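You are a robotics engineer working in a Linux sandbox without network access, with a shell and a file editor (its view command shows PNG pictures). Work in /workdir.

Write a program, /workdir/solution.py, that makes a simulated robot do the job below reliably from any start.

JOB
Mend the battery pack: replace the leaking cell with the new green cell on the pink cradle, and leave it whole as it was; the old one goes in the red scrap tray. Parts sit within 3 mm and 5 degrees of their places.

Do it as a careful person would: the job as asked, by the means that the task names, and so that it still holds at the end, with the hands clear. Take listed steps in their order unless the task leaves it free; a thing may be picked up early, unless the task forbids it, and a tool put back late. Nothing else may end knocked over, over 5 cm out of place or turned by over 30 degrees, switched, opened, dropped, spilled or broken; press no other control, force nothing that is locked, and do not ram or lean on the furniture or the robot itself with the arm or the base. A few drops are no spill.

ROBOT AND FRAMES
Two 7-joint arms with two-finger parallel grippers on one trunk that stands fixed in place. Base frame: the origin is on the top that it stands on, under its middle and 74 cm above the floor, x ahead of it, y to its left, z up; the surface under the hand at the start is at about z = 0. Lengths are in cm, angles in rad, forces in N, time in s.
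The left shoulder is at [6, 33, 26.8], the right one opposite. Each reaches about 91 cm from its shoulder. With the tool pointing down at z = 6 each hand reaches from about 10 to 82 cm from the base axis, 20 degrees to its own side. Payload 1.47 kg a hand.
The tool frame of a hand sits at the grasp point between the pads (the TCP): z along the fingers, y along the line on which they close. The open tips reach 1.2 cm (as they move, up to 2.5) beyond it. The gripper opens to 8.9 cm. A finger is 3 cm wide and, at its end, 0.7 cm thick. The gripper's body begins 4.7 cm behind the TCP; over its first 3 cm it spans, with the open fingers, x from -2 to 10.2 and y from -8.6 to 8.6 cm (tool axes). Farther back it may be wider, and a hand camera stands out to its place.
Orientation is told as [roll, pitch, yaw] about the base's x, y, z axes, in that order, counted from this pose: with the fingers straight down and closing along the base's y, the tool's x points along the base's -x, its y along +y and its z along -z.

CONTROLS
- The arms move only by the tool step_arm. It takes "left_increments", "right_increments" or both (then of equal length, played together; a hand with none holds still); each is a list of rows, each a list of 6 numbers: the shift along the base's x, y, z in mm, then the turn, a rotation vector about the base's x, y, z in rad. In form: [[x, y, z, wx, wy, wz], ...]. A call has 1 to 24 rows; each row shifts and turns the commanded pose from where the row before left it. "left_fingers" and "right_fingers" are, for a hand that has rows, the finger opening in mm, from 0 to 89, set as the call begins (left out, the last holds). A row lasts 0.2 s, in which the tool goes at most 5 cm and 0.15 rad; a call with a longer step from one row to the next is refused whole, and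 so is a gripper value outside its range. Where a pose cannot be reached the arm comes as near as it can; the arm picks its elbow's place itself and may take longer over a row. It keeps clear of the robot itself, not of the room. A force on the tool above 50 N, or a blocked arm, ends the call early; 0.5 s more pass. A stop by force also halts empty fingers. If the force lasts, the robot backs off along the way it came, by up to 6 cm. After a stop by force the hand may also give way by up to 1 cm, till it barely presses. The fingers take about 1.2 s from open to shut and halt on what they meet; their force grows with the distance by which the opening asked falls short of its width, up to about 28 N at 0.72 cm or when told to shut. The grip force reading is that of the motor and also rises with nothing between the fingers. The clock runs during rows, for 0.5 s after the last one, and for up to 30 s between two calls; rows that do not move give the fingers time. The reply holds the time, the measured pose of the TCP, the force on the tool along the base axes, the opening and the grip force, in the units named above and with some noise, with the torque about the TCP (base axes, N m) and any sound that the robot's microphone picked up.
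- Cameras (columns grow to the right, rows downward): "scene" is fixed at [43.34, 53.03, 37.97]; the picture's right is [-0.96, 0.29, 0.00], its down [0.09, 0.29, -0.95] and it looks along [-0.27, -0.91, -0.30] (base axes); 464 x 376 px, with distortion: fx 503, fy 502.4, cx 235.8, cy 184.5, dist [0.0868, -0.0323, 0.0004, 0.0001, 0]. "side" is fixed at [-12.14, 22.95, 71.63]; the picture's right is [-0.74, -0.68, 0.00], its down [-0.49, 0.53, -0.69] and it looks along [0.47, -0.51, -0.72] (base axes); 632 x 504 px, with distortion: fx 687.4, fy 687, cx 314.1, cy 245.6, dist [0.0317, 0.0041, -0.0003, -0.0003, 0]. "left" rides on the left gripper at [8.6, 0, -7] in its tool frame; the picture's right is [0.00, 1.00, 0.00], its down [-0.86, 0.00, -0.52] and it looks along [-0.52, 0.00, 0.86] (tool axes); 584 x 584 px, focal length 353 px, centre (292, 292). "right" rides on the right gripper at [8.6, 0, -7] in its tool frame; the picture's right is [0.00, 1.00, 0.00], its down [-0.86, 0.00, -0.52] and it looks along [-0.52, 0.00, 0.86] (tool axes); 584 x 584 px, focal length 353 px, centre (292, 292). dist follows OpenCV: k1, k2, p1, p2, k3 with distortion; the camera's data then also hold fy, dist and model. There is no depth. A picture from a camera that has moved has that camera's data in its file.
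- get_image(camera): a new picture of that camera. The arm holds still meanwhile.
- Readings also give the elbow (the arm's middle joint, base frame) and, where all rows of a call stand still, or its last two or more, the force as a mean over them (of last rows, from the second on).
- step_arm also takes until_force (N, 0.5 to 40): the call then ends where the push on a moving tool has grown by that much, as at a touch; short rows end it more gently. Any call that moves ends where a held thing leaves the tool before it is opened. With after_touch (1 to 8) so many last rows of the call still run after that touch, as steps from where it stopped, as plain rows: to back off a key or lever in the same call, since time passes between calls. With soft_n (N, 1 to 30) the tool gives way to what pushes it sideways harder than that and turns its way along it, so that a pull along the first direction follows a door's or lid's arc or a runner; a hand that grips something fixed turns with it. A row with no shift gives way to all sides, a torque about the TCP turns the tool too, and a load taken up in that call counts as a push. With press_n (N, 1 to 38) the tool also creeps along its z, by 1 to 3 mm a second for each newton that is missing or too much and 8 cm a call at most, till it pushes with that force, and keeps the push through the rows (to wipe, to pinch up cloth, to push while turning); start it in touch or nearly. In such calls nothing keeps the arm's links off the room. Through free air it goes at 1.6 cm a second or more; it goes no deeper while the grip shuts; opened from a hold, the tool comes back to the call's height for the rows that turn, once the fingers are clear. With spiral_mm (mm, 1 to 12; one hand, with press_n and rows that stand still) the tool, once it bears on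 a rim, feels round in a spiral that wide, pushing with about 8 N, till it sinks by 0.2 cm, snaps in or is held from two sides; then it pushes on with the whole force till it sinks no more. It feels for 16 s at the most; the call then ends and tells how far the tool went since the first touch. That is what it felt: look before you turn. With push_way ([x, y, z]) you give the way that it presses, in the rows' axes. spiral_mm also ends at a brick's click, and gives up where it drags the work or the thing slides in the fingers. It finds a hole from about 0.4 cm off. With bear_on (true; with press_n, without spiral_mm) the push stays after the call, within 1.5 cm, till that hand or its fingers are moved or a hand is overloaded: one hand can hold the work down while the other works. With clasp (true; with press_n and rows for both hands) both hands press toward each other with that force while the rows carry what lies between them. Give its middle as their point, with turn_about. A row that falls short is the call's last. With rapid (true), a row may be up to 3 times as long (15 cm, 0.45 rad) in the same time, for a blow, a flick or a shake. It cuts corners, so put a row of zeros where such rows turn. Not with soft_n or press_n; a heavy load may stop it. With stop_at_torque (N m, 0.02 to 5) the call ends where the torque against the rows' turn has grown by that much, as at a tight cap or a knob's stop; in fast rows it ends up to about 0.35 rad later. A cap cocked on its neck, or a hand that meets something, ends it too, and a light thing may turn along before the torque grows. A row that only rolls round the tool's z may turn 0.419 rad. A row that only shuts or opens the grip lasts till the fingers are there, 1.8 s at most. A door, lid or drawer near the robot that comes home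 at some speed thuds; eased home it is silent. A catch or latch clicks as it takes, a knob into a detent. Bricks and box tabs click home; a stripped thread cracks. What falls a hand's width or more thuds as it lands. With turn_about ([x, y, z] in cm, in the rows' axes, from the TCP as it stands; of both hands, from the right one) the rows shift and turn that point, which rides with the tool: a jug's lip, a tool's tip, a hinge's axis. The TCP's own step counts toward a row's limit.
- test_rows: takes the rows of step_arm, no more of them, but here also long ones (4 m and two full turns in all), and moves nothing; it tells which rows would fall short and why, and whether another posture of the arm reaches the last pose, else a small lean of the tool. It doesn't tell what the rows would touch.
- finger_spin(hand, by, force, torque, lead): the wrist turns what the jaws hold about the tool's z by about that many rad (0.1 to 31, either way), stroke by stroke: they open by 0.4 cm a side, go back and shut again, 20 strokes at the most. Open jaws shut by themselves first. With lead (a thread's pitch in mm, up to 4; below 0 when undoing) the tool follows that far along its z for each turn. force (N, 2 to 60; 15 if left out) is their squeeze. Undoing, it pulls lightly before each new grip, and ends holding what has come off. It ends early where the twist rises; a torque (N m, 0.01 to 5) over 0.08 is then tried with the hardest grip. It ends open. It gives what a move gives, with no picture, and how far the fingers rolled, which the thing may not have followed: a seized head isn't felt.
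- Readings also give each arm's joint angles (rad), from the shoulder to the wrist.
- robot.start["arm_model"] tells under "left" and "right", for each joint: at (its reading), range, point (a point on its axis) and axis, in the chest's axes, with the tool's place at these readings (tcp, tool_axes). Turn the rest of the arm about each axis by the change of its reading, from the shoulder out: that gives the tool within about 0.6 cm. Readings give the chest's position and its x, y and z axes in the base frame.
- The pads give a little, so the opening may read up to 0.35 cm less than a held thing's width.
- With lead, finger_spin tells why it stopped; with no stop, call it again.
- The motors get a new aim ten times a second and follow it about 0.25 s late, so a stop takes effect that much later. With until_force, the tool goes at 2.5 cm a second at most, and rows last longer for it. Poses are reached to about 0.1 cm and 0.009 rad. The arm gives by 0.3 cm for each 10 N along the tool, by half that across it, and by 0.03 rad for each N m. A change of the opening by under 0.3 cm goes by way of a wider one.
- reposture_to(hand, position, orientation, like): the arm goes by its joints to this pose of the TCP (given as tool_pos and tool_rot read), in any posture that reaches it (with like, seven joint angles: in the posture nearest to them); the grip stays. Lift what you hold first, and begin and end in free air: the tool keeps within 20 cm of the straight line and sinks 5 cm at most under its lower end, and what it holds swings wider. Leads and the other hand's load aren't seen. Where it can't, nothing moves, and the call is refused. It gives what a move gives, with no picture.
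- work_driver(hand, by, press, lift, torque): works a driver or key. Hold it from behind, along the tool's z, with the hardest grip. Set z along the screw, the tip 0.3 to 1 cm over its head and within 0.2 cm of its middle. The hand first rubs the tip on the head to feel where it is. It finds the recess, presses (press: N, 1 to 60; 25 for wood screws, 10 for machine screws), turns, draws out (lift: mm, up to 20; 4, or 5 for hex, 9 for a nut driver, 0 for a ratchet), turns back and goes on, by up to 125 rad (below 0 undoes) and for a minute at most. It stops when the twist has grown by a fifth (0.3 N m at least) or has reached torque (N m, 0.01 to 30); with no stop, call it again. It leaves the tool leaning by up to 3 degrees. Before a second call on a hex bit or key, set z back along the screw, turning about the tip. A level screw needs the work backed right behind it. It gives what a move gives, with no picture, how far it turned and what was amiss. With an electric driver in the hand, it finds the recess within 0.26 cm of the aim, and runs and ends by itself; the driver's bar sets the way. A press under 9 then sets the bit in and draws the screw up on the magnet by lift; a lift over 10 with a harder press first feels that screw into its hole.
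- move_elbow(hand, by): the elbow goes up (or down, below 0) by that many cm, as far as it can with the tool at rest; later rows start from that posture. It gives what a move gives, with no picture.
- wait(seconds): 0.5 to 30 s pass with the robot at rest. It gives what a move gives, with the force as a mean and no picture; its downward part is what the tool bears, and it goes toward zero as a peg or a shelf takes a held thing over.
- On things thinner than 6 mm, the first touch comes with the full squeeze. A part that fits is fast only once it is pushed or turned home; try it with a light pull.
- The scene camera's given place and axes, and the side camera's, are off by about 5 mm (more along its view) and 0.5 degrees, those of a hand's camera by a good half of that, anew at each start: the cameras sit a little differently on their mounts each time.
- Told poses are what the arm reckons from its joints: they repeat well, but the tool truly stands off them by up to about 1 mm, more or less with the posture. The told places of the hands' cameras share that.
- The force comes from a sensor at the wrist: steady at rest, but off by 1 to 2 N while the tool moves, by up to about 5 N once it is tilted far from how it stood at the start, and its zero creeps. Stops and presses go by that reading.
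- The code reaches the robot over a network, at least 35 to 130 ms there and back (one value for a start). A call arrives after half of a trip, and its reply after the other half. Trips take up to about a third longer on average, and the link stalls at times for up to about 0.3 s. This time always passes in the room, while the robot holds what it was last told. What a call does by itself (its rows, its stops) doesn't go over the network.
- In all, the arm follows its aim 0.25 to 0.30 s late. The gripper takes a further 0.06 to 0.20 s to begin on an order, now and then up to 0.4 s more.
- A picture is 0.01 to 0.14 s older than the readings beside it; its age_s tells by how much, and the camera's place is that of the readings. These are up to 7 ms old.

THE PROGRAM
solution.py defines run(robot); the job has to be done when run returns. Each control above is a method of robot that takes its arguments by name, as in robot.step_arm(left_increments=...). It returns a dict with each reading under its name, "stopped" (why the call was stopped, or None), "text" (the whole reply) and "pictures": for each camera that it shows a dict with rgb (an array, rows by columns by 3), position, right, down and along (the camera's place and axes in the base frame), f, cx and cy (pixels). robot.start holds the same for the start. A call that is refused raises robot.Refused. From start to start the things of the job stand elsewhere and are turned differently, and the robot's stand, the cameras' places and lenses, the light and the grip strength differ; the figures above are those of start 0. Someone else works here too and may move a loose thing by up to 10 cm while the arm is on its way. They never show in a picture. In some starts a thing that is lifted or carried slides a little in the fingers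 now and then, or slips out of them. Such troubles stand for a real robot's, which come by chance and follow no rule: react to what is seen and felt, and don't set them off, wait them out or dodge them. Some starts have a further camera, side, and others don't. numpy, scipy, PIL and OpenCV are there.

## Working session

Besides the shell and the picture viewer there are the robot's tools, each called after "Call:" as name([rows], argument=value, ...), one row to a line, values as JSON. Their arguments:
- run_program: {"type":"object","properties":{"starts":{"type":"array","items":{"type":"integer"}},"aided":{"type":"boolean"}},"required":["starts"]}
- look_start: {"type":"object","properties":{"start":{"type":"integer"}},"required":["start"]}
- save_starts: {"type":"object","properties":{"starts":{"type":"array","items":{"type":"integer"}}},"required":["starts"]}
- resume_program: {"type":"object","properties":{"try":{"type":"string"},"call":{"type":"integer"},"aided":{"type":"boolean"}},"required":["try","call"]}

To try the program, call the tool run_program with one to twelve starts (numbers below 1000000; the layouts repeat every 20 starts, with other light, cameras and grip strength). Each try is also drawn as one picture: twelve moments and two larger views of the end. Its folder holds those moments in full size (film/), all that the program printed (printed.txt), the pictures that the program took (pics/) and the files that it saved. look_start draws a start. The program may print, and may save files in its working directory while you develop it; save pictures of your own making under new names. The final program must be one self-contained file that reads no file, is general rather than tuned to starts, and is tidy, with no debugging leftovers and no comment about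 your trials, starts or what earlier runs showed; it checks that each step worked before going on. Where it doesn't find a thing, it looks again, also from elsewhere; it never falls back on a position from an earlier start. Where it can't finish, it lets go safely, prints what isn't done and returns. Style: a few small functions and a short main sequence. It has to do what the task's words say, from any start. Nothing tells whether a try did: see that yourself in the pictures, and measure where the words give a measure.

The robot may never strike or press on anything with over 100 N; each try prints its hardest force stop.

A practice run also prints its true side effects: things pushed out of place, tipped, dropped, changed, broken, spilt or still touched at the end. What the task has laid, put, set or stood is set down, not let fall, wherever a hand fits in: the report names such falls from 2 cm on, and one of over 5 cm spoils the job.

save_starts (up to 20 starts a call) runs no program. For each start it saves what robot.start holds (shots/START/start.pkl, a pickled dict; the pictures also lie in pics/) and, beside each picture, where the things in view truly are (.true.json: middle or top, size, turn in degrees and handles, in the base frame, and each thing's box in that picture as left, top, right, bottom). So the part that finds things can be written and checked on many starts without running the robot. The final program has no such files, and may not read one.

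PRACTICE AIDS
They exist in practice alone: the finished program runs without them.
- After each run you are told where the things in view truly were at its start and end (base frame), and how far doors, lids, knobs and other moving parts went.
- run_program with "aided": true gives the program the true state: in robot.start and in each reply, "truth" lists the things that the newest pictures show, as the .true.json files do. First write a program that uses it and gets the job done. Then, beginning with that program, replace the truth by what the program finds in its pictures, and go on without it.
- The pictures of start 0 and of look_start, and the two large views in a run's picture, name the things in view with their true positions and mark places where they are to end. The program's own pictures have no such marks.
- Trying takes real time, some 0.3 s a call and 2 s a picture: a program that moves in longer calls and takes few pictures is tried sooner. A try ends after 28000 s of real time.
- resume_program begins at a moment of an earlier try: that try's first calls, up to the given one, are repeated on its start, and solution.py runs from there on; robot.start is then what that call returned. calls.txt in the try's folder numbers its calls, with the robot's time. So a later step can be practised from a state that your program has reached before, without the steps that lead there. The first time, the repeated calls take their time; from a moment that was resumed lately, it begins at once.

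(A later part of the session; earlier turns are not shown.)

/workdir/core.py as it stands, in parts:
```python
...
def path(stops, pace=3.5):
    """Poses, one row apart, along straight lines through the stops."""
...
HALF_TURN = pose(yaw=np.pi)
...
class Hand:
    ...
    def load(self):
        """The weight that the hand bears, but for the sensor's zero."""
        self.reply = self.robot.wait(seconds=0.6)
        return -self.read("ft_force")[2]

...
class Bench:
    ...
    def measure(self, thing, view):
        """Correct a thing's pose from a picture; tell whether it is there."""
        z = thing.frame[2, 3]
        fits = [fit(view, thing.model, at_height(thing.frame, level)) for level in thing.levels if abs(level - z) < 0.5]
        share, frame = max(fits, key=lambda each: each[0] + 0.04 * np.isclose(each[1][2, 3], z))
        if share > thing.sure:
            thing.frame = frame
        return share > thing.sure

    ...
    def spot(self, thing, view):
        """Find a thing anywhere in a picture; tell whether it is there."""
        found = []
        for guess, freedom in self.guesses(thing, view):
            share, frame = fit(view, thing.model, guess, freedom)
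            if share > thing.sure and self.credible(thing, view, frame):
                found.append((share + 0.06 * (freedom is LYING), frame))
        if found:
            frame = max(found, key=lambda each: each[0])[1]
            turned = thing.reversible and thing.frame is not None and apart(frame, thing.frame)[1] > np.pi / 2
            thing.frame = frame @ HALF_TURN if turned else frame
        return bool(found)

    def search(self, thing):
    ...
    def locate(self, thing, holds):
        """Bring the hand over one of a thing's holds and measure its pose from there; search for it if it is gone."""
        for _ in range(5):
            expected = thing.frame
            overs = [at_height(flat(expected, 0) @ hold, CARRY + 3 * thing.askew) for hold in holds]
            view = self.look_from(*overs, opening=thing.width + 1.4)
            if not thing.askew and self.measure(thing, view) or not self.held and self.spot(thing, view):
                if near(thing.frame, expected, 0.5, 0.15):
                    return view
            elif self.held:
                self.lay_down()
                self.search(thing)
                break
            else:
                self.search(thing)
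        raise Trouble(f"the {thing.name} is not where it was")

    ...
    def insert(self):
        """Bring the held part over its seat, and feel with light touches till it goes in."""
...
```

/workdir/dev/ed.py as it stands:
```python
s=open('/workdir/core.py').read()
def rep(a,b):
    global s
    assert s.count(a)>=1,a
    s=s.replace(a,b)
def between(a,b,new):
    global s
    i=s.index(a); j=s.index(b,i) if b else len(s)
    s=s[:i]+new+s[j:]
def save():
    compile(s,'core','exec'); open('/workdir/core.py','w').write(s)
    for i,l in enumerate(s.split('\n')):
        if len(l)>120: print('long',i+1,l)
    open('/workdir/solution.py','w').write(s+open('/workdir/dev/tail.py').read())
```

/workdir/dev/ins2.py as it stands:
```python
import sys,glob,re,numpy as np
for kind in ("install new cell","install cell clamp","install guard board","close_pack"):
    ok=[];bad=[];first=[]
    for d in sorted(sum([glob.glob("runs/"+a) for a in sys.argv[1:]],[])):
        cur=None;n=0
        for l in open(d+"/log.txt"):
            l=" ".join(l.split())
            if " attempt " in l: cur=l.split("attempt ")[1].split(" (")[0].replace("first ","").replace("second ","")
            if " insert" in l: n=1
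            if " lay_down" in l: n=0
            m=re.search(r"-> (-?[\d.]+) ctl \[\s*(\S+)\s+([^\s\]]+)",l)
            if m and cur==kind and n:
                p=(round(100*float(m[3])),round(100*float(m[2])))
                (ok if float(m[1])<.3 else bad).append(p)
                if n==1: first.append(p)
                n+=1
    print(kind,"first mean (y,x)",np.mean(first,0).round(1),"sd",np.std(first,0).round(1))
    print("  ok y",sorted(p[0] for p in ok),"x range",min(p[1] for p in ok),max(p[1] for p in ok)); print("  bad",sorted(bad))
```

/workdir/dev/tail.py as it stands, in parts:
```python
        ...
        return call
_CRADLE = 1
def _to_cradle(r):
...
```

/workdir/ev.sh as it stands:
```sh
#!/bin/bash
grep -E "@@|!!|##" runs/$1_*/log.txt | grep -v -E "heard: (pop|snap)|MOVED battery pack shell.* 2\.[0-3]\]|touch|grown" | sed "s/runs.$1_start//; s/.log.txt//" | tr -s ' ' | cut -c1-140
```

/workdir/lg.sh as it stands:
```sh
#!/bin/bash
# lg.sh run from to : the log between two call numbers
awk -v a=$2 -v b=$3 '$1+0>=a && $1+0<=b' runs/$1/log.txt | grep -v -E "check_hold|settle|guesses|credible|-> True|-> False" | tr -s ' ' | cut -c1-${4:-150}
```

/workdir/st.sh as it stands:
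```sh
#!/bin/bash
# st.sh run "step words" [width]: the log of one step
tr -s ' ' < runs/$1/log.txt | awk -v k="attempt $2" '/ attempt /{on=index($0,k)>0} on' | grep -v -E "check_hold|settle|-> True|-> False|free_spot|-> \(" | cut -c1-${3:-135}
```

Call:
run_program(starts=[72,74,75,77], aided=true)

```text
start 72: the program ran to its end; ended at 419 s after 358 calls; force stops 0; side effects: none; picture: runs/020_start72/film.png
truly, at the start (base frame, cm): green cell middle [18.0, -6.3, 0.9], turned 62.0 degrees; battery pack lid middle [28.3, -11.0, 2.2], turned -90.0 degrees; scrap top [29.8, -33.2, 0.4], turned 0.0 degrees; pink cradle middle [28.3, 6.2, 0.5], turned 0.0 degrees; battery pack shell middle [28.3, -12.3, 1.5], turned -90.0 degrees; battery leaflet middle [56.4, -21.7, 13.3], turned -104.0 degrees; copier memory module middle [44.3, 15.9, 2.3], turned -90.0 degrees; black power module middle [34.8, 17.4, 2.7], turned -90.0 degrees; red scrap tray middle [29.8, -33.2, 1.1], turned 0.0 degrees; knurled thumb nut middle [27.8, 15.2, 2.4], turned 90.0 degrees; copier memory module middle [44.3, 19.9, 2.3], turned -90.0 degrees; parts rack middle [37.3, 20.4, 0.9], turned -90.0 degrees; knurled thumb nut middle [27.8, 20.7, 2.4], turned 90.0 degrees; gold heat sink middle [34.8, 24.4, 2.8], turned -90.0 degrees; square case fan middle [44.3, 24.9, 3.4], turned -90.0 degrees; purple boot stick middle [27.8, 25.4, 3.3], turned -90.0 degrees
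truly, at the end (base frame, cm): green cell middle [26.7, -11.0, 1.2], turned -90.0 degrees; battery pack lid middle [28.3, -11.0, 2.2], turned -90.0 degrees; leaking cell middle [29.9, -33.2, 1.3], turned -90.0 degrees; scrap top [29.8, -33.2, 0.4], turned 0.0 degrees; battery pack shell middle [28.3, -12.3, 1.5], turned -90.0 degrees; red scrap tray middle [29.8, -33.2, 1.1], turned 0.0 degrees; battery leaflet middle [56.4, -21.7, 13.3], turned -104.0 degrees; pink cradle middle [28.3, 6.2, 0.5], turned 0.0 degrees
The pack is mended.

start 74: the program ran to its end; ended at 544 s after 445 calls; force stops 0; side effects: none; picture: runs/020_start74/film.png
truly, at the start (base frame, cm): green cell middle [2.0, -15.8, 0.9], turned -34.0 degrees; battery pack lid middle [18.3, -16.0, 2.2], turned -90.0 degrees; scrap top [19.8, -38.2, 0.4], turned 0.0 degrees; battery leaflet middle [41.1, -25.6, 13.3], turned -85.0 degrees; copier memory module middle [34.3, 10.9, 2.3], turned -90.0 degrees; copier memory module middle [34.3, 14.9, 2.3], turned -90.0 degrees; black power module middle [24.8, 12.4, 2.7], turned -90.0 degrees; square case fan middle [34.3, 19.9, 3.4], turned -90.0 degrees; pink cradle middle [18.3, 1.2, 0.5], turned 0.0 degrees; parts rack middle [27.3, 15.4, 0.9], turned -90.0 degrees; knurled thumb nut middle [17.8, 10.2, 2.4], turned 90.0 degrees; red scrap tray middle [19.8, -38.2, 1.1], turned 0.0 degrees; battery pack shell middle [18.3, -17.3, 1.5], turned -90.0 degrees
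truly, at the end (base frame, cm): green cell middle [16.7, -16.2, 1.2], turned -90.0 degrees; battery pack lid middle [18.4, -16.1, 2.2], turned -90.0 degrees; leaking cell middle [19.8, -38.2, 1.3], turned 0.0 degrees; scrap top [19.8, -38.2, 0.4], turned 0.0 degrees; battery leaflet middle [41.1, -25.6, 13.3], turned -85.0 degrees; battery pack shell middle [18.4, -17.4, 1.5], turned -90.0 degrees; red scrap tray middle [19.8, -38.2, 1.1], turned 0.0 degrees; pink cradle middle [18.3, 1.3, 0.5], turned 0.0 degrees; knurled thumb nut middle [17.8, 10.2, 2.4], turned 90.0 degrees; copier memory module middle [34.3, 10.9, 2.3], turned -90.0 degrees; black power module middle [24.8, 12.4, 2.7], turned -90.0 degrees
Setback: the left hand did not get where it should: stopped in row 1 (left hand): the held thing left the tool; the commanded pose is now the measured one
Setback: the new cell does not go into its place
Setback: the second cell clamp has slid in the fingers
The pack is mended.

start 75: the program ran to its end; ended at 410 s after 341 calls; force stops 0; side effects: none; picture: runs/020_start75/film.png
truly, at the start (base frame, cm): green cell middle [18.1, 3.3, 0.9], turned -3.0 degrees; battery pack lid middle [28.3, -11.0, 2.2], turned -90.0 degrees; scrap top [29.8, -33.2, 0.4], turned 0.0 degrees; red scrap tray middle [29.8, -33.2, 1.1], turned 0.0 degrees; battery leaflet middle [53.6, -25.1, 13.3], turned -80.0 degrees; copier memory module middle [44.3, 15.9, 2.3], turned -90.0 degrees; battery pack shell middle [28.3, -12.3, 1.5], turned -90.0 degrees; copier memory module middle [44.3, 19.9, 2.3], turned -90.0 degrees; black power module middle [34.8, 17.4, 2.7], turned -90.0 degrees; pink cradle middle [28.3, 6.2, 0.5], turned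 0.0 degrees; knurled thumb nut middle [27.8, 15.2, 2.4], turned 90.0 degrees; square case fan middle [44.3, 24.9, 3.4], turned -90.0 degrees; parts rack middle [37.3, 20.4, 0.9], turned -90.0 degrees; gold heat sink middle [34.8, 24.4, 2.8], turned -90.0 degrees; knurled thumb nut middle [27.8, 20.7, 2.4], turned 90.0 degrees; purple boot stick middle [27.8, 25.4, 3.3], turned -90.0 degrees
truly, at the end (base frame, cm): green cell middle [26.6, -11.0, 1.2], turned -89.0 degrees; battery pack lid middle [28.3, -11.0, 2.2], turned -90.0 degrees; leaking cell middle [29.7, -33.2, 1.3], turned -90.0 degrees; scrap top [29.8, -33.2, 0.4], turned 0.0 degrees; battery pack shell middle [28.3, -12.3, 1.5], turned -90.0 degrees; red scrap tray middle [29.8, -33.2, 1.1], turned 0.0 degrees; battery leaflet middle [53.6, -25.1, 13.3], turned -80.0 degrees; pink cradle middle [28.3, 6.2, 0.5], turned 0.0 degrees
The pack is mended.

start 77: the program ran to its end; ended at 406 s after 345 calls; force stops 0; side effects: none; picture: runs/020_start77/film.png
truly, at the start (base frame, cm): green cell middle [7.8, -12.2, 0.9], turned 3.0 degrees; battery pack lid middle [28.3, -11.0, 2.2], turned -90.0 degrees; scrap top [29.8, -33.2, 0.4], turned 0.0 degrees; red scrap tray middle [29.8, -33.2, 1.1], turned 0.0 degrees; battery leaflet middle [53.4, -23.9, 13.3], turned -89.0 degrees; copier memory module middle [44.3, 15.9, 2.3], turned -90.0 degrees; battery pack shell middle [28.3, -12.3, 1.5], turned -90.0 degrees; pink cradle middle [28.3, 6.2, 0.5], turned 0.0 degrees; copier memory module middle [44.3, 19.9, 2.3], turned -90.0 degrees; black power module middle [34.8, 17.4, 2.7], turned -90.0 degrees; knurled thumb nut middle [27.8, 15.2, 2.4], turned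 90.0 degrees; parts rack middle [37.3, 20.4, 0.9], turned -90.0 degrees; gold heat sink middle [34.8, 24.4, 2.8], turned -90.0 degrees; knurled thumb nut middle [27.8, 20.7, 2.4], turned 90.0 degrees
truly, at the end (base frame, cm): green cell middle [26.6, -10.9, 1.2], turned -91.0 degrees; battery pack lid middle [28.3, -10.9, 2.2], turned -90.0 degrees; leaking cell middle [30.0, -33.3, 1.3], turned -90.0 degrees; scrap top [29.8, -33.2, 0.4], turned 0.0 degrees; battery pack shell middle [28.3, -12.2, 1.5], turned -90.0 degrees; red scrap tray middle [29.8, -33.2, 1.1], turned 0.0 degrees; battery leaflet middle [53.4, -23.9, 13.3], turned -89.0 degrees; pink cradle middle [28.3, 6.2, 0.5], turned 0.0 degrees
The pack is mended.
```

```bash
cd /workdir && ./ev.sh 020 | grep -v NoWay | cut -c1-130 | head -30; ./st.sh 020_start74 "install new" | head -24; for s in 72 74 75 77; do ./st.sh 020_start$s close_pack | grep -A1 -E "load|snap" | grep -v -E "load|--" | tr '\n' ';'; echo; done
```

```text
72: 51 73 @@ CRADLED [([28.3, 6.3, 1.3], 180.0)]
72:348 408 @@ MOVED battery pack shell [ 28.3 -12.3 1.5] [ 28.7 -12.4 1.5] -90.0 0
72:349 409 @@ MOVED battery pack shell [ 28.7 -12.4 1.5] [ 28.6 -12.1 2. ] -90.0 0
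72:350 410 @@ MOVED battery pack shell [ 28.6 -12.1 2. ] [ 28.6 -12.3 2.4] -90.0 0
72:353 414 @@ MOVED battery pack shell [ 28.6 -12.3 2.4] [ 28.3 -12.3 1.5] -90.0 0
74: 41 60 @@ SLID green cell [-0.02 0.03 -2.13 1. ] [-0.05 -0.08 -2.03 6. ] tool z 6.8 1.8
74: 49 82 @@ CRADLED [([18.4, 1.2, 1.3], 180.0)]
74:216 288 ## step_arm stopped in row 1 (left hand): the held thing left the tool; the commanded pose is now the measured one
74:265 343 !! Trouble('the new cell does not go into its place')
74:317 403 !! Trouble('the second cell clamp has slid in the fingers')
74:436 534 @@ MOVED battery pack shell [ 18.3 -17.3 1.5] [ 18.3 -17.2 1.9] -89.0 0
74:437 535 @@ MOVED battery pack shell [ 18.3 -17.2 1.9] [ 18.3 -17.3 2.5] -89.0 0
74:440 539 @@ MOVED battery pack shell [ 18.3 -17.3 2.5] [ 18.4 -17.4 1.5] -90.0 0
75: 51 76 @@ CRADLED [([28.3, 6.3, 1.3], -180.0)]
75:329 397 @@ MOVED battery pack shell [ 28.3 -12.3 1.5] [ 28.2 -12.2 2. ] -90.0 0
75:330 398 @@ MOVED battery pack shell [ 28.2 -12.2 2. ] [ 28.3 -12.3 2.4] -90.0 0
75:336 405 @@ MOVED battery pack shell [ 28.3 -12.3 2.4] [ 28.3 -12.3 1.5] -90.0 0
77: 52 77 @@ CRADLED [([28.3, 6.1, 1.3], 180.0)]
77:335 395 @@ MOVED battery pack shell [ 28.3 -12.3 1.5] [ 28.4 -12.1 1.9] -91.0 1
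77:336 396 @@ MOVED battery pack shell [ 28.4 -12.1 1.9] [ 28.3 -12.3 2.4] -91.0 0
77:340 401 @@ MOVED battery pack shell [ 28.3 -12.3 2.4] [ 28.3 -12.2 1.5] -90.0 0
204 274 attempt install new cell
208 279 fit v33 green cell 0.84 (18.59 1.23 0.90|0.000 0.000 3.142) err [ 0.19 0.03 -0.4 ] yaw 180.0 tilt 9
208 279 fit v33 green cell 0.93 (18.42 1.24 1.20|0.000 0.000 3.141) err [ 0.02 0.04 -0.1 ] yaw 180.0 tilt 9
208 279 pinch new cell (0.00 0.00 2.25|0.000 0.000 3.142) 1.80
213 285 fit v34 green cell 0.67 (18.38 1.19 1.23|0.002 0.002 3.145) err [-0.02 -0.01 -0.07] yaw -180.0 tilt 10 dx 0.05
213 285 in_hand (-0.07 0.00 -2.21|0.000 -0.005 3.142) 1.8
216 288 ## step_arm stopped in row 1 (left hand): the held thing left the tool; the commanded pose is now the measured one
216 288 free_hand 
216 288 release (18.31 1.21 4.58|0.002 0.002 3.147)
222 293 spot v35 new cell True askew
222 293 fit v35 green cell 0.91 (18.36 1.16 1.18|-0.000 0.005 3.142) err [-0.04 -0.04 -0.12] yaw -180.0 tilt 9
226 298 spot v36 new cell True 
226 298 fit v36 green cell 0.87 (18.51 1.16 0.90|0.000 0.000 3.142) err [ 0.11 -0.04 -0.4 ] yaw -180.0 tilt 9
226 298 pinch new cell (0.00 0.00 2.25|0.000 0.000 3.142) 1.80
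231 307 fit v37 green cell 0.47 (18.64 1.21 0.91|0.000 0.000 3.147) err [ 0.24 0.01 -0.39] yaw -180.0 tilt 10 dx -0.14
231 307 in_hand (0.16 0.00 -2.50|0.000 0.002 3.142) 1.8
236 312 fit v38 shell 0.59 (18.27 -15.94 0.00|0.000 0.000 1.577) err [-0.03 -0.04 0. ] yaw -90.0 tilt 0
236 312 insert 
240 317 fit v39 green cell 0.45 (16.60 -15.90 2.28|-0.002 0.004 4.725) err [-0.1 0.3 -0.42] yaw -89.0 tilt 10 dx -0.00
240 317 touch_down (16.57 -15.90 1.20|0.000 0.000 4.719)
241 319 -> 0.26 ctl [ 0.02 -0.03]
243 320 fit v40 green cell 0.49 (16.55 -15.84 2.19|0.004 -0.003 4.725) err [-0.05 0.26 -0.41] yaw -89.0 tilt 10 dx -0.00
243 320 touch_down (16.57 -15.82 1.20|0.000 0.000 4.719)
244 322 -> 0.26 ctl [-0.08 -0.01]
322 380 -> 0.10;348 408 ## step_arm heard: snap;348 408 @@ MOVED battery pack shell [ 28.3 -12.3 1.5] [ 28.7 -12.4 1.5] -90.0 0;351 411 -> 4.60;
418 513 -> 0.30;435 533 ## step_arm heard: snap;436 534 @@ MOVED battery pack shell [ 18.3 -17.3 1.5] [ 18.3 -17.2 1.9] -89.0 0;438 536 -> 3.90;
312 376 -> -0.20;328 396 ## step_arm heard: snap;329 397 @@ MOVED battery pack shell [ 28.3 -12.3 1.5] [ 28.2 -12.2 2. ] -90.0 0;334 402 -> 3.80;
310 368 -> 0.40;334 394 ## step_arm heard: snap;335 395 @@ MOVED battery pack shell [ 28.3 -12.3 1.5] [ 28.4 -12.1 1.9] -91.0 1;338 398 -> 4.50;
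```

```bash
cd /workdir && sed -i 's/^_CRADLE = 1/_CRADLE = 0/' dev/tail.py && python3 - <<'E'
import sys; sys.path.insert(0,'/workdir/dev')
from ed import *
rep('''        """Correct a thing's pose from a picture; tell whether it is there."""
''','''        """Correct a thing's pose from a picture; tell whether it lies flat where it is expected."""
        if thing.askew:
            return False
''')
rep("if not thing.askew and self.measure(thing, view) or not self.held and self.spot(thing, view):","if self.measure(thing, view) or (not self.held and self.spot(thing, view)):")
rep('''            thing.frame = frame @ HALF_TURN if turned else frame
''','''            thing.frame = frame @ HALF_TURN if turned else frame
            self.measure(thing, view)
''')
save()
E
cp core.py dev/core_v5.py
```

```text
(no output)
```

Call:
run_program(starts=[64,67,73,76,78,79,80,81,83,86,89,94], aided=true)

```text
start 64: the program ran to its end; ended at 320 s after 287 calls; force stops 0; side effects: none; picture: runs/021_start64/film.png
truly, at the start (base frame, cm): green cell middle [36.6, -10.4, 0.9], turned 134.0 degrees; battery pack lid middle [28.3, -11.0, 2.2], turned -90.0 degrees; scrap top [29.8, -33.2, 0.4], turned 0.0 degrees; battery leaflet middle [53.9, -17.1, 13.3], turned -87.0 degrees; copier memory module middle [44.3, 15.9, 2.3], turned -90.0 degrees; battery pack shell middle [28.3, -12.3, 1.5], turned -90.0 degrees; pink cradle middle [28.3, 6.2, 0.5], turned 0.0 degrees; red scrap tray middle [29.8, -33.2, 1.1], turned 0.0 degrees; copier memory module middle [44.3, 19.9, 2.3], turned -90.0 degrees; black power module middle [34.8, 17.4, 2.7], turned -90.0 degrees; knurled thumb nut middle [27.8, 15.2, 2.4], turned 90.0 degrees; parts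 rack middle [37.3, 20.4, 0.9], turned -90.0 degrees; square case fan middle [44.3, 24.9, 3.4], turned -90.0 degrees; gold heat sink middle [34.8, 24.4, 2.8], turned -90.0 degrees; knurled thumb nut middle [27.8, 20.7, 2.4], turned 90.0 degrees; purple boot stick middle [27.8, 25.4, 3.3], turned -90.0 degrees
truly, at the end (base frame, cm): green cell middle [26.7, -11.0, 1.2], turned -90.0 degrees; battery pack lid middle [28.4, -10.9, 2.2], turned -90.0 degrees; leaking cell middle [30.0, -33.3, 1.3], turned -90.0 degrees; scrap top [29.8, -33.2, 0.4], turned 0.0 degrees; battery pack shell middle [28.4, -12.2, 1.5], turned -90.0 degrees; red scrap tray middle [29.8, -33.2, 1.1], turned 0.0 degrees; battery leaflet middle [53.9, -17.1, 13.3], turned -87.0 degrees; pink cradle middle [28.3, 6.2, 0.5], turned 0.0 degrees; knurled thumb nut middle [27.8, 15.2, 2.4], turned 90.0 degrees
The pack is mended.

start 67: the program ran to its end; ended at 402 s after 347 calls; force stops 0; side effects: none; picture: runs/021_start67/film.png
truly, at the start (base frame, cm): green cell middle [40.7, -11.1, 0.9], turned -113.0 degrees; battery pack lid middle [28.3, -16.0, 2.2], turned -90.0 degrees; scrap top [38.3, -24.0, 0.4], turned -98.0 degrees; battery leaflet middle [57.3, -16.4, 13.3], turned -90.0 degrees; copier memory module middle [44.3, 10.9, 2.3], turned -90.0 degrees; copier memory module middle [44.3, 14.9, 2.3], turned -90.0 degrees; black power module middle [34.8, 12.4, 2.7], turned -90.0 degrees; square case fan middle [44.3, 19.9, 3.4], turned -90.0 degrees; pink cradle middle [28.3, 1.2, 0.5], turned 0.0 degrees; parts rack middle [37.3, 15.4, 0.9], turned -90.0 degrees; knurled thumb nut middle [27.8, 10.2, 2.4], turned 90.0 degrees; gold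 heat sink middle [34.8, 19.4, 2.8], turned -90.0 degrees; red scrap tray middle [38.3, -24.0, 1.1], turned -98.0 degrees; battery pack shell middle [28.3, -17.3, 1.5], turned -90.0 degrees
truly, at the end (base frame, cm): green cell middle [26.6, -16.1, 1.2], turned -90.0 degrees; battery pack lid middle [28.4, -16.1, 2.2], turned -90.0 degrees; leaking cell middle [38.4, -24.1, 1.3], turned -90.0 degrees; scrap top [38.3, -24.0, 0.4], turned -98.0 degrees; battery pack shell middle [28.4, -17.4, 1.5], turned -90.0 degrees; red scrap tray middle [38.3, -24.0, 1.1], turned -98.0 degrees; pink cradle middle [28.3, 1.2, 0.5], turned 0.0 degrees; battery leaflet middle [57.3, -16.4, 13.3], turned -90.0 degrees; knurled thumb nut middle [27.8, 10.2, 2.4], turned 90.0 degrees; black power module middle [34.8, 12.4, 2.7], turned -90.0 degrees
Setback: the first cell clamp has slid in the fingers
Setback: the first cell clamp has slid in the fingers
The pack is mended.

start 73: the program ran to its end; ended at 343 s after 307 calls; force stops 0; side effects: none; picture: runs/021_start73/film.png
truly, at the start (base frame, cm): green cell middle [36.4, -17.8, 0.9], turned -170.0 degrees; battery pack lid middle [23.3, -16.0, 2.2], turned -90.0 degrees; scrap top [24.8, -38.2, 0.4], turned 0.0 degrees; copier memory module middle [39.3, 10.9, 2.3], turned -90.0 degrees; battery leaflet middle [54.3, -24.1, 13.3], turned -92.0 degrees; copier memory module middle [39.3, 14.9, 2.3], turned -90.0 degrees; black power module middle [29.8, 12.4, 2.7], turned -90.0 degrees; square case fan middle [39.3, 19.9, 3.4], turned -90.0 degrees; parts rack middle [32.3, 15.4, 0.9], turned -90.0 degrees; red scrap tray middle [24.8, -38.2, 1.1], turned 0.0 degrees; pink cradle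 middle [23.3, 1.2, 0.5], turned 0.0 degrees; knurled thumb nut middle [22.8, 10.2, 2.4], turned 90.0 degrees; knurled thumb nut middle [22.8, 15.7, 2.4], turned 90.0 degrees; battery pack shell middle [23.3, -17.3, 1.5], turned -90.0 degrees
truly, at the end (base frame, cm): green cell middle [21.6, -16.0, 1.2], turned -90.0 degrees; battery pack lid middle [23.3, -15.9, 2.2], turned -90.0 degrees; leaking cell middle [24.7, -38.3, 1.3], turned 0.0 degrees; scrap top [24.8, -38.2, 0.4], turned 0.0 degrees; battery pack shell middle [23.2, -17.2, 1.5], turned -90.0 degrees; red scrap tray middle [24.8, -38.2, 1.1], turned 0.0 degrees; battery leaflet middle [54.3, -24.1, 13.3], turned -92.0 degrees; pink cradle middle [23.3, 1.2, 0.5], turned 0.0 degrees; knurled thumb nut middle [22.8, 10.2, 2.4], turned 90.0 degrees; black power module middle [29.8, 12.4, 2.7], turned -90.0 degrees; copier memory module middle [39.3, 10.9, 2.3], turned -90.0 degrees
The pack is mended.

start 76: the program ran to its end; ended at 324 s after 288 calls; force stops 0; side effects: none; picture: runs/021_start76/film.png
truly, at the start (base frame, cm): green cell middle [15.0, -4.7, 0.9], turned 42.0 degrees; battery pack lid middle [28.3, -11.0, 2.2], turned -90.0 degrees; scrap top [29.8, -33.2, 0.4], turned 0.0 degrees; battery leaflet middle [56.8, -12.6, 13.3], turned -73.0 degrees; red scrap tray middle [29.8, -33.2, 1.1], turned 0.0 degrees; copier memory module middle [44.3, 15.9, 2.3], turned -90.0 degrees; copier memory module middle [44.3, 19.9, 2.3], turned -90.0 degrees; black power module middle [34.8, 17.4, 2.7], turned -90.0 degrees; square case fan middle [44.3, 24.9, 3.4], turned -90.0 degrees; battery pack shell middle [28.3, -12.3, 1.5], turned -90.0 degrees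; parts rack middle [37.3, 20.4, 0.9], turned -90.0 degrees; pink cradle middle [28.3, 6.2, 0.5], turned 0.0 degrees; knurled thumb nut middle [27.8, 15.2, 2.4], turned 90.0 degrees; knurled thumb nut middle [27.8, 20.7, 2.4], turned 90.0 degrees
truly, at the end (base frame, cm): green cell middle [26.5, -11.0, 1.2], turned -90.0 degrees; battery pack lid middle [28.2, -11.0, 2.2], turned -91.0 degrees; leaking cell middle [29.9, -33.2, 1.3], turned -90.0 degrees; scrap top [29.8, -33.2, 0.4], turned 0.0 degrees; battery pack shell middle [28.2, -12.3, 1.5], turned -90.0 degrees; red scrap tray middle [29.8, -33.2, 1.1], turned 0.0 degrees; battery leaflet middle [56.8, -12.6, 13.3], turned -73.0 degrees; pink cradle middle [28.3, 6.2, 0.5], turned 0.0 degrees
The pack is mended.

start 78: the program ran to its end; ended at 318 s after 286 calls; force stops 0; side effects: none; picture: runs/021_start78/film.png
truly, at the start (base frame, cm): green cell middle [31.6, 5.1, 0.9], turned -98.0 degrees; battery pack lid middle [23.3, -11.0, 2.2], turned -90.0 degrees; scrap top [24.8, -33.2, 0.4], turned 0.0 degrees; red scrap tray middle [24.8, -33.2, 1.1], turned 0.0 degrees; battery leaflet middle [51.4, -14.5, 13.3], turned -74.0 degrees; battery pack shell middle [23.3, -12.3, 1.5], turned -90.0 degrees; copier memory module middle [39.3, 15.9, 2.3], turned -90.0 degrees; copier memory module middle [39.3, 19.9, 2.3], turned -90.0 degrees; black power module middle [29.8, 17.4, 2.7], turned -90.0 degrees; pink cradle middle [23.3, 6.2, 0.5], turned 0.0 degrees; square case fan middle [39.3, 24.9, 3.4], turned -90.0 degrees; parts rack middle [32.3, 20.4, 0.9], turned -90.0 degrees; knurled thumb nut middle [22.8, 15.2, 2.4], turned 90.0 degrees; gold heat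 sink middle [29.8, 24.4, 2.8], turned -90.0 degrees; knurled thumb nut middle [22.8, 20.7, 2.4], turned 90.0 degrees
truly, at the end (base frame, cm): green cell middle [21.6, -11.0, 1.2], turned -90.0 degrees; battery pack lid middle [23.3, -11.0, 2.2], turned -90.0 degrees; leaking cell middle [24.8, -33.2, 1.3], turned -90.0 degrees; scrap top [24.8, -33.2, 0.4], turned 0.0 degrees; battery pack shell middle [23.3, -12.3, 1.5], turned -90.0 degrees; red scrap tray middle [24.8, -33.2, 1.1], turned 0.0 degrees; battery leaflet middle [51.4, -14.5, 13.3], turned -74.0 degrees; pink cradle middle [23.3, 6.2, 0.5], turned 0.0 degrees
The pack is mended.

start 79: the program ran to its end; ended at 320 s after 296 calls; force stops 0; side effects: none; picture: runs/021_start79/film.png
truly, at the start (base frame, cm): green cell middle [17.4, -22.9, 0.9], turned -48.0 degrees; battery pack lid middle [28.3, -11.0, 2.2], turned -90.0 degrees; scrap top [29.8, -33.2, 0.4], turned 0.0 degrees; red scrap tray middle [29.8, -33.2, 1.1], turned 0.0 degrees; battery leaflet middle [54.6, -21.5, 13.3], turned -107.0 degrees; copier memory module middle [44.3, 15.9, 2.3], turned -90.0 degrees; copier memory module middle [44.3, 19.9, 2.3], turned -90.0 degrees; black power module middle [34.8, 17.4, 2.7], turned -90.0 degrees; pink cradle middle [28.3, 6.2, 0.5], turned 0.0 degrees; battery pack shell middle [28.3, -12.3, 1.5], turned -90.0 degrees; square case fan middle [44.3, 24.9, 3.4], turned -90.0 degrees; knurled thumb nut middle [27.8, 15.2, 2.4], turned 90.0 degrees; parts rack middle [37.3, 20.4, 0.9], turned -90.0 degrees; gold heat sink middle [34.8, 24.4, 2.8], turned -90.0 degrees; knurled thumb nut middle [27.8, 20.7, 2.4], turned 90.0 degrees; purple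 boot stick middle [27.8, 25.4, 3.3], turned -90.0 degrees
truly, at the end (base frame, cm): green cell middle [26.7, -10.9, 1.2], turned -90.0 degrees; battery pack lid middle [28.4, -10.9, 2.2], turned -90.0 degrees; leaking cell middle [29.9, -33.0, 1.3], turned -90.0 degrees; scrap top [29.8, -33.2, 0.4], turned 0.0 degrees; battery pack shell middle [28.4, -12.2, 1.5], turned -90.0 degrees; red scrap tray middle [29.8, -33.2, 1.1], turned 0.0 degrees; battery leaflet middle [54.6, -21.5, 13.3], turned -107.0 degrees; pink cradle middle [28.3, 6.2, 0.5], turned 0.0 degrees
The pack is mended.

start 80: the program ran to its end; ended at 328 s after 291 calls; force stops 0; side effects: none; picture: runs/021_start80/film.png
truly, at the start (base frame, cm): green cell middle [14.9, -15.3, 0.9], turned -109.0 degrees; battery pack lid middle [28.3, -11.0, 2.2], turned -90.0 degrees; scrap top [29.8, -33.2, 0.4], turned 0.0 degrees; red scrap tray middle [29.8, -33.2, 1.1], turned 0.0 degrees; battery leaflet middle [56.3, -23.2, 13.3], turned -87.0 degrees; battery pack shell middle [28.3, -12.3, 1.5], turned -90.0 degrees; copier memory module middle [44.3, 15.9, 2.3], turned -90.0 degrees; copier memory module middle [44.3, 19.9, 2.3], turned -90.0 degrees; pink cradle middle [28.3, 6.2, 0.5], turned 0.0 degrees; black power module middle [34.8, 17.4, 2.7], turned -90.0 degrees; parts rack middle [37.3, 20.4, 0.9], turned -90.0 degrees; square case fan middle [44.3, 24.9, 3.4], turned -90.0 degrees
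truly, at the end (base frame, cm): green cell middle [26.5, -11.0, 1.2], turned -90.0 degrees; battery pack lid middle [28.2, -10.9, 2.2], turned -90.0 degrees; leaking cell middle [29.9, -33.2, 1.3], turned -90.0 degrees; scrap top [29.8, -33.2, 0.4], turned 0.0 degrees; battery pack shell middle [28.2, -12.2, 1.5], turned -90.0 degrees; red scrap tray middle [29.8, -33.2, 1.1], turned 0.0 degrees; battery leaflet middle [56.3, -23.2, 13.3], turned -87.0 degrees; pink cradle middle [28.3, 6.2, 0.5], turned 0.0 degrees
The pack is mended.

start 81: the program ran to its end; ended at 345 s after 297 calls; force stops 0; side effects: none; picture: runs/021_start81/film.png
truly, at the start (base frame, cm): green cell middle [30.2, -19.1, 0.9], turned 145.0 degrees; battery pack lid middle [18.3, -16.0, 2.2], turned -90.0 degrees; scrap top [19.8, -38.2, 0.4], turned 0.0 degrees; battery leaflet middle [47.2, -24.4, 13.3], turned -91.0 degrees; red scrap tray middle [19.8, -38.2, 1.1], turned 0.0 degrees; copier memory module middle [34.3, 10.9, 2.3], turned -90.0 degrees; copier memory module middle [34.3, 14.9, 2.3], turned -90.0 degrees; battery pack shell middle [18.3, -17.3, 1.5], turned -90.0 degrees; square case fan middle [34.3, 19.9, 3.4], turned -90.0 degrees; black power module middle [24.8, 12.4, 2.7], turned -90.0 degrees; parts rack middle [27.3, 15.4, 0.9], turned -90.0 degrees; gold heat sink middle [24.8, 19.4, 2.8], turned -90.0 degrees; pink cradle middle [18.3, 1.2, 0.5], turned 0.0 degrees; knurled thumb nut middle [17.8, 10.2, 2.4], turned 90.0 degrees
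truly, at the end (base frame, cm): green cell middle [16.6, -16.0, 1.2], turned -90.0 degrees; battery pack lid middle [18.4, -15.9, 2.2], turned -90.0 degrees; leaking cell middle [19.8, -38.2, 1.3], turned 0.0 degrees; scrap top [19.8, -38.2, 0.4], turned 0.0 degrees; battery pack shell middle [18.4, -17.2, 1.5], turned -90.0 degrees; battery leaflet middle [47.2, -24.4, 13.3], turned -91.0 degrees; red scrap tray middle [19.8, -38.2, 1.1], turned 0.0 degrees; pink cradle middle [18.3, 1.2, 0.5], turned 0.0 degrees; knurled thumb nut middle [17.8, 10.2, 2.4], turned 90.0 degrees; copier memory module middle [34.3, 10.9, 2.3], turned -90.0 degrees; black power module middle [24.8, 12.4, 2.7], turned -90.0 degrees
The pack is mended.

start 83: the program ran to its end; ended at 328 s after 287 calls; force stops 0; side effects: none; picture: runs/021_start83/film.png
truly, at the start (base frame, cm): green cell middle [25.2, -27.5, 0.9], turned 119.0 degrees; battery pack lid middle [18.3, -16.0, 2.2], turned -90.0 degrees; scrap top [19.8, -38.2, 0.4], turned 0.0 degrees; battery leaflet middle [46.2, -23.1, 13.3], turned -71.0 degrees; copier memory module middle [34.3, 10.9, 2.3], turned -90.0 degrees; copier memory module middle [34.3, 14.9, 2.3], turned -90.0 degrees; black power module middle [24.8, 12.4, 2.7], turned -90.0 degrees; square case fan middle [34.3, 19.9, 3.4], turned -90.0 degrees; pink cradle middle [18.3, 1.2, 0.5], turned 0.0 degrees; parts rack middle [27.3, 15.4, 0.9], turned -90.0 degrees; red scrap tray middle [19.8, -38.2, 1.1], turned 0.0 degrees; knurled thumb nut middle [17.8, 10.2, 2.4], turned 90.0 degrees; gold heat sink middle [24.8, 19.4, 2.8], turned -90.0 degrees; battery pack shell middle [18.3, -17.3, 1.5], turned -90.0 degrees
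truly, at the end (base frame, cm): green cell middle [16.6, -16.0, 1.2], turned -90.0 degrees; battery pack lid middle [18.3, -16.0, 2.2], turned -90.0 degrees; leaking cell middle [20.0, -38.2, 1.3], turned 0.0 degrees; scrap top [19.8, -38.2, 0.4], turned 0.0 degrees; battery leaflet middle [46.2, -23.1, 13.3], turned -71.0 degrees; battery pack shell middle [18.3, -17.3, 1.5], turned -90.0 degrees; red scrap tray middle [19.8, -38.2, 1.1], turned 0.0 degrees; pink cradle middle [18.3, 1.2, 0.5], turned 0.0 degrees; knurled thumb nut middle [17.8, 10.2, 2.4], turned 90.0 degrees; copier memory module middle [34.3, 10.9, 2.3], turned -90.0 degrees; black power module middle [24.8, 12.4, 2.7], turned -90.0 degrees
The pack is mended.

start 86: the program ran to its end; ended at 363 s after 305 calls; force stops 0; side effects: none; picture: runs/021_start86/film.png
truly, at the start (base frame, cm): green cell middle [28.4, -27.5, 0.9], turned 165.0 degrees; battery pack lid middle [18.3, -16.0, 2.2], turned -90.0 degrees; scrap top [19.8, -38.2, 0.4], turned 0.0 degrees; battery leaflet middle [48.4, -19.1, 13.3], turned -90.0 degrees; copier memory module middle [34.3, 10.9, 2.3], turned -90.0 degrees; black power module middle [24.8, 12.4, 2.7], turned -90.0 degrees; battery pack shell middle [18.3, -17.3, 1.5], turned -90.0 degrees; pink cradle middle [18.3, 1.2, 0.5], turned 0.0 degrees; parts rack middle [27.3, 15.4, 0.9], turned -90.0 degrees; red scrap tray middle [19.8, -38.2, 1.1], turned 0.0 degrees; knurled thumb nut middle [17.8, 10.2, 2.4], turned 90.0 degrees
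truly, at the end (base frame, cm): green cell middle [16.5, -16.1, 1.2], turned -90.0 degrees; battery pack lid middle [18.3, -16.0, 2.2], turned -90.0 degrees; leaking cell middle [19.8, -38.2, 1.3], turned 0.0 degrees; scrap top [19.8, -38.2, 0.4], turned 0.0 degrees; battery pack shell middle [18.3, -17.3, 1.5], turned -90.0 degrees; battery leaflet middle [48.4, -19.1, 13.3], turned -90.0 degrees; red scrap tray middle [19.8, -38.2, 1.1], turned 0.0 degrees; pink cradle middle [18.3, 1.2, 0.5], turned 0.0 degrees; knurled thumb nut middle [17.8, 10.2, 2.4], turned 90.0 degrees; black power module middle [24.8, 12.4, 2.7], turned -90.0 degrees; copier memory module middle [34.3, 10.9, 2.3], turned -90.0 degrees
The pack is mended.

start 89: the program ran to its end; ended at 359 s after 312 calls; force stops 0; side effects: none; picture: runs/021_start89/film.png
truly, at the start (base frame, cm): green cell middle [8.8, -9.9, 0.9], turned 23.0 degrees; battery pack lid middle [18.3, -16.0, 2.2], turned -90.0 degrees; scrap top [19.8, -38.2, 0.4], turned 0.0 degrees; battery leaflet middle [44.7, -22.0, 13.3], turned -74.0 degrees; red scrap tray middle [19.8, -38.2, 1.1], turned 0.0 degrees; copier memory module middle [34.3, 10.9, 2.3], turned -90.0 degrees; copier memory module middle [34.3, 14.9, 2.3], turned -90.0 degrees; black power module middle [24.8, 12.4, 2.7], turned -90.0 degrees; battery pack shell middle [18.3, -17.3, 1.5], turned -90.0 degrees; pink cradle middle [18.3, 1.2, 0.5], turned 0.0 degrees; square case fan middle [34.3, 19.9, 3.4], turned -90.0 degrees; parts rack middle [27.3, 15.4, 0.9], turned -90.0 degrees; knurled thumb nut middle [17.8, 10.2, 2.4], turned 90.0 degrees; gold heat sink middle [24.8, 19.4, 2.8], turned -90.0 degrees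; knurled thumb nut middle [17.8, 15.7, 2.4], turned 90.0 degrees
truly, at the end (base frame, cm): green cell middle [16.7, -16.1, 1.2], turned -90.0 degrees; battery pack lid middle [18.3, -16.0, 2.2], turned -91.0 degrees; leaking cell middle [19.9, -38.3, 1.3], turned 0.0 degrees; scrap top [19.8, -38.2, 0.4], turned 0.0 degrees; battery leaflet middle [44.7, -22.0, 13.3], turned -74.0 degrees; battery pack shell middle [18.3, -17.3, 1.5], turned -90.0 degrees; red scrap tray middle [19.8, -38.2, 1.1], turned 0.0 degrees; pink cradle middle [18.3, 1.2, 0.5], turned 0.0 degrees; knurled thumb nut middle [17.8, 10.2, 2.4], turned 90.0 degrees; copier memory module middle [34.3, 10.9, 2.3], turned -90.0 degrees; black power module middle [24.8, 12.4, 2.7], turned -90.0 degrees
The pack is mended.

start 94: the program ran to its end; ended at 418 s after 372 calls; force stops 0; side effects: none; picture: runs/021_start94/film.png
truly, at the start (base frame, cm): green cell middle [2.0, -15.8, 0.9], turned -34.0 degrees; battery pack lid middle [18.3, -16.0, 2.2], turned -90.0 degrees; scrap top [19.8, -38.2, 0.4], turned 0.0 degrees; battery leaflet middle [41.1, -25.6, 13.3], turned -85.0 degrees; red scrap tray middle [19.8, -38.2, 1.1], turned 0.0 degrees; copier memory module middle [34.3, 10.9, 2.3], turned -90.0 degrees; copier memory module middle [34.3, 14.9, 2.3], turned -90.0 degrees; square case fan middle [34.3, 19.9, 3.4], turned -90.0 degrees; black power module middle [24.8, 12.4, 2.7], turned -90.0 degrees; battery pack shell middle [18.3, -17.3, 1.5], turned -90.0 degrees; parts rack middle [27.3, 15.4, 0.9], turned -90.0 degrees; pink cradle middle [18.3, 1.2, 0.5], turned 0.0 degrees; knurled thumb nut middle [17.8, 10.2, 2.4], turned 90.0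 degrees; knurled thumb nut middle [17.8, 15.7, 2.4], turned 90.0 degrees
truly, at the end (base frame, cm): green cell middle [16.5, -16.1, 1.2], turned -90.0 degrees; battery pack lid middle [18.2, -16.1, 2.2], turned -90.0 degrees; leaking cell middle [19.9, -38.2, 1.3], turned 0.0 degrees; scrap top [19.8, -38.2, 0.4], turned 0.0 degrees; battery leaflet middle [41.1, -25.6, 13.3], turned -85.0 degrees; battery pack shell middle [18.2, -17.4, 1.5], turned -90.0 degrees; red scrap tray middle [19.8, -38.2, 1.1], turned 0.0 degrees; pink cradle middle [18.3, 1.2, 0.5], turned 0.0 degrees; knurled thumb nut middle [17.8, 10.2, 2.4], turned 90.0 degrees; copier memory module middle [34.3, 10.9, 2.3], turned -90.0 degrees; black power module middle [24.8, 12.4, 2.7], turned -90.0 degrees
Setback: the left hand did not get where it should: stopped in row 1 (left hand): the held thing left the tool; the commanded pose is now the measured one
Setback: the left hand did not get where it should: stopped in row 2 (left hand): the held thing left the tool; the commanded pose is now the measured one
Setback: the lid has slid in the fingers
The pack is mended.
```

```bash
cd /workdir && sed -i 's/MOVED battery pack shell.\* 2\\.\[0-3\]\\\]/MOVED battery pack shell.* (1\\.[89]|2\\.[0-6 ]?)\\]/' ev.sh && ./ev.sh 021 | grep -v NoWay | cut -c1-130 | head -24; python3 dev/ins2.py '021_*' '020_*' | grep -E "first|bad" | cut -c1-200; python3 - <<'E'
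import glob,pickle,numpy as np
for d in sorted(glob.glob('runs/021_*/views.pkl')):
    v=pickle.load(open(d,'rb'))
    for n in sorted(v)[::-1]:
        T=[x for x in v[n][2] if 'centre' in x]; b=[x for x in T if 'guard' in x['name']]; s=[x for x in T if 'shell' in x['name']]
        if b and s:
            s=s[0]; print(d[5:16],n,len(v),[(x['name'][-5:],np.round(np.subtract(x['centre'],s['centre'])+[0,-1.3,1.5],1).tolist(),x['yaw']-s['yaw']) for x in T if any(k in x['name'] for k in('guard','clamp'))]); break
E
```

```text
64:164 202 @@ SLID green cell [-0.08 0.01 -2.25 0. ] [ 0.18 0.04 -2.24 0. ] tool z 6.7 1.8
67:223 267 !! Trouble('the first cell clamp has slid in the fingers')
67:226 269 @@ SLID white cell clamp [-0.03 0.03 -2.18 0. ] [-0.03 0.04 -2.45 2. ] tool z 6.8 5.08
67:251 298 !! Trouble('the first cell clamp has slid in the fingers')
67:266 316 @@ MOVED blue guard board [ 35. -10.4 0.3] [37.7 -9. 0.3] -90.0 0
76:126 156 @@ SLID white cell clamp [-0.02 -0.05 -2.26 0. ] [-0.01 -0.04 -2.53 0. ] tool z 3.2 5.08
76:277 311 @@ MOVED battery pack shell [ 28.3 -12.3 1.5] [ 28.6 -12.6 1.5] -90.0 0
80:109 135 @@ SLID white cell clamp [-0.01 -0.02 -2.13 0. ] [ 0.04 -0.04 -2.39 1. ] tool z 3.1 5.07
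94:167 198 ## step_arm stopped in row 1 (left hand): the held thing left the tool; the commanded pose is now the measured one
94:293 317 ## step_arm stopped in row 2 (left hand): the held thing left the tool; the commanded pose is now the measured one
94:293 317 !! Trouble('the left hand did not get where it should: stopped in row 2 (left hand): the held thing left the tool; the 
94:315 341 !! Trouble('the lid has slid in the fingers')
94:321 349 @@ SLID battery pack lid [-0.07 -0.01 -1.67 0. ] [ 0. -0.07 -2.05 0. ] tool z 3.4 5.89
94:325 358 !! Trouble('there is no room to lay the lid aside')
94:335 375 !! Trouble('there is no room to lay the lid aside')
install new cell first mean (y,x) [-1.3  0.3] sd [4.4 3.9]
  bad [(-9, 4), (-8, 0), (-3, -1), (2, 2), (2, 2), (3, -4), (3, 0), (6, -4), (7, -3)]
install cell clamp first mean (y,x) [-3.3  0.3] sd [3.8 3.3]
  bad []
install guard board first mean (y,x) [-3.8  0.6] sd [4.4 3.3]
  bad []
close_pack first mean (y,x) [-5.1  1.8] sd [5.  3.1]
  bad [(-15, -4), (-14, 6), (-12, 8), (-9, 7), (-4, 1)]
021_start64 46 47 [('clamp', [0.0, 3.5, 1.8], 0.0), ('clamp', [0.0, -3.5, 1.8], 0.0), ('board', [0.0, -0.1, 2.8], 0.0)]
021_start67 56 57 [('clamp', [0.0, 3.4, 1.8], 0.0), ('clamp', [0.0, -3.5, 1.8], 1.0), ('board', [0.0, 0.0, 2.8], 0.0)]
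021_start73 48 50 [('clamp', [0.0, 3.4, 1.8], 0.0), ('clamp', [0.0, -3.4, 1.8], 0.0), ('board', [0.0, 0.0, 2.8], 0.0)]
021_start76 46 47 [('clamp', [0.1, -3.5, 1.8], 0.0), ('board', [0.1, 0.0, 2.8], 0.0)]
021_start78 46 47 [('clamp', [0.0, 3.5, 1.8], 0.0), ('clamp', [0.0, -3.4, 1.8], 0.0), ('board', [0.0, -0.1, 2.8], 0.0)]
021_start79 47 48 [('clamp', [0.0, 3.5, 1.8], 0.0), ('board', [0.0, 0.0, 2.8], 0.0)]
021_start80 46 48 [('clamp', [0.0, 3.5, 1.8], 0.0), ('board', [0.0, 0.0, 2.8], 0.0)]
021_start81 46 48 [('clamp', [-0.1, 3.5, 1.8], 0.0), ('clamp', [0.0, -3.4, 1.8], 0.0), ('board', [0.0, 0.0, 2.8], 0.0)]
021_start83 46 47 [('clamp', [0.0, 3.4, 1.8], 0.0), ('clamp', [0.0, -3.5, 1.8], 0.0), ('board', [0.0, -0.0, 2.8], 0.0)]
021_start86 48 49 [('clamp', [-0.1, 3.4, 1.8], 0.0), ('clamp', [-0.1, -3.5, 1.8], 0.0), ('board', [-0.1, -0.0, 2.8], 0.0)]
021_start89 50 51 [('clamp', [0.0, -3.4, 1.8], -1.0), ('board', [-0.1, 0.0, 2.8], -1.0)]
021_start94 56 57 [('clamp', [0.0, 3.5, 1.8], 0.0), ('clamp', [-0.1, -3.5, 1.8], 0.0), ('board', [0.0, 0.1, 2.8], 0.0)]
```

```bash
cd /workdir && ./lg.sh 021_start94 60 70 | head -8; echo; ./lg.sh 021_start94 286 365 125 | grep -v -E "spot v|load|release" | head -50
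```

```text
 60 74 -> 0.90
 60 74 lay_down 
 63 76 free_spot False
 63 76 -> (10.20 -14.40 0.00|0.000 0.000 1.567)
 65 78 touch_down (10.20 -14.40 0.00|0.000 0.000 1.567)
 66 83 -> 0.09 ctl [-0.03 0.01]
 66 83 release (10.20 -14.40 0.00|0.000 0.000 1.567)

290 315 fit v49 lid 0.89 (10.28 -14.37 0.02|-0.004 -0.000 1.559) err [-0.02 0.03 -0.03] yaw -90.0 tilt 0 dx 0.02
290 315 in_hand (0.07 -0.00 -2.64|-0.000 0.002 0.000) 5.93
290 315 insert 
293 317 ## step_arm stopped in row 2 (left hand): the held thing left the tool; the commanded pose is now the measured one
293 317 !! Trouble('the left hand did not get where it should: stopped in row 2 (left hand): the held thing left the tool; th
293 317 free_hand 
296 321 -> 0.40
300 324 fit v50 lid 1.00 (9.29 -13.81 0.00|0.000 0.000 1.548) err [-0.11 -0.01 -0.05] yaw -91.0 tilt 0
304 328 fit v51 lid 1.00 (9.29 -13.79 0.00|0.000 0.000 1.549) err [-0.11 0.01 -0.05] yaw -91.0 tilt 0
304 328 pinch lid (0.00 0.00 2.60|0.000 0.000 0.000) 5.90
309 334 fit v52 lid 0.94 (9.31 -13.79 0.01|-0.002 0.000 1.548) err [-0.09 0.01 -0.04] yaw -91.0 tilt 0 dx 0.01
309 334 in_hand (-0.03 -0.00 -2.52|0.000 0.007 0.000) 5.93
309 334 insert 
315 341 fit v53 lid 0.24 (18.02 -16.12 2.09|0.005 0.005 1.564) err [-0.08 -0.11 0.44] yaw -90.0 tilt 0 dx -0.12
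315 341 !! Trouble('the lid has slid in the fingers')
315 341 free_hand 
315 341 lay_down 
318 343 free_spot False
318 343 -> (10.20 -14.40 0.00|0.000 0.000 1.567)
320 345 touch_down (10.20 -14.40 0.00|0.000 0.000 1.567)
321 349 @@ SLID battery pack lid [-0.07 -0.01 -1.67 0. ] [ 0. -0.07 -2.05 0. ] tool z 3.4 5.89
321 349 -> 0.83 ctl [ 0.03 -0.03]
321 349 free_spot map
321 349 -> (25.80 -14.40 0.00|0.000 0.000 1.567)
324 354 touch_down (25.80 -14.40 0.00|0.000 0.000 1.567)
325 358 -> 0.82 ctl [-0. -0.06]
325 358 free_spot map
325 358 !! Trouble('there is no room to lay the lid aside')
325 358 lay_down 
328 361 free_spot False
328 361 -> (25.80 -14.40 0.00|0.000 0.000 1.567)
330 362 touch_down (25.80 -14.40 0.00|0.000 0.000 1.567)
331 367 -> 0.83 ctl [ 0.01 -0.07]
331 367 free_spot map
331 367 -> (10.20 -14.40 0.00|0.000 0.000 1.567)
334 371 touch_down (10.20 -14.40 0.00|0.000 0.000 1.567)
335 375 -> 0.84 ctl [ 0.01 -0.06]
335 375 free_spot map
335 375 !! Trouble('there is no room to lay the lid aside')
340 382 -> 0.60
344 384 fit v54 lid 1.00 (10.15 -14.44 0.00|0.000 0.000 1.558) err [-0.05 -0.04 -0.05] yaw -90.0 tilt 0
348 388 fit v55 lid 1.00 (10.16 -14.41 0.00|0.000 0.000 1.559) err [-0.04 -0.01 -0.05] yaw -90.0 tilt 0
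348 388 pinch lid (0.00 0.00 2.60|0.000 0.000 0.000) 5.90
353 394 fit v56 lid 0.84 (10.22 -14.42 0.01|0.005 0.000 1.553) err [-0.08 -0.02 -0.04] yaw -90.0 tilt 0 dx -0.02
353 394 in_hand (-0.08 -0.00 -2.64|-0.000 0.003 0.000) 5.93
353 394 insert 
358 400 fit v57 lid 0.84 (18.11 -16.05 2.09|-0.005 0.001 1.567) err [-0.09 -0.05 0.04] yaw -90.0 tilt 1 dx -0.00
358 400 touch_down (18.08 -16.00 1.00|0.000 0.000 1.567)
359 402 -> 0.15 ctl [-0.01 -0.07]
360 404 ## step_arm heard: snap
```

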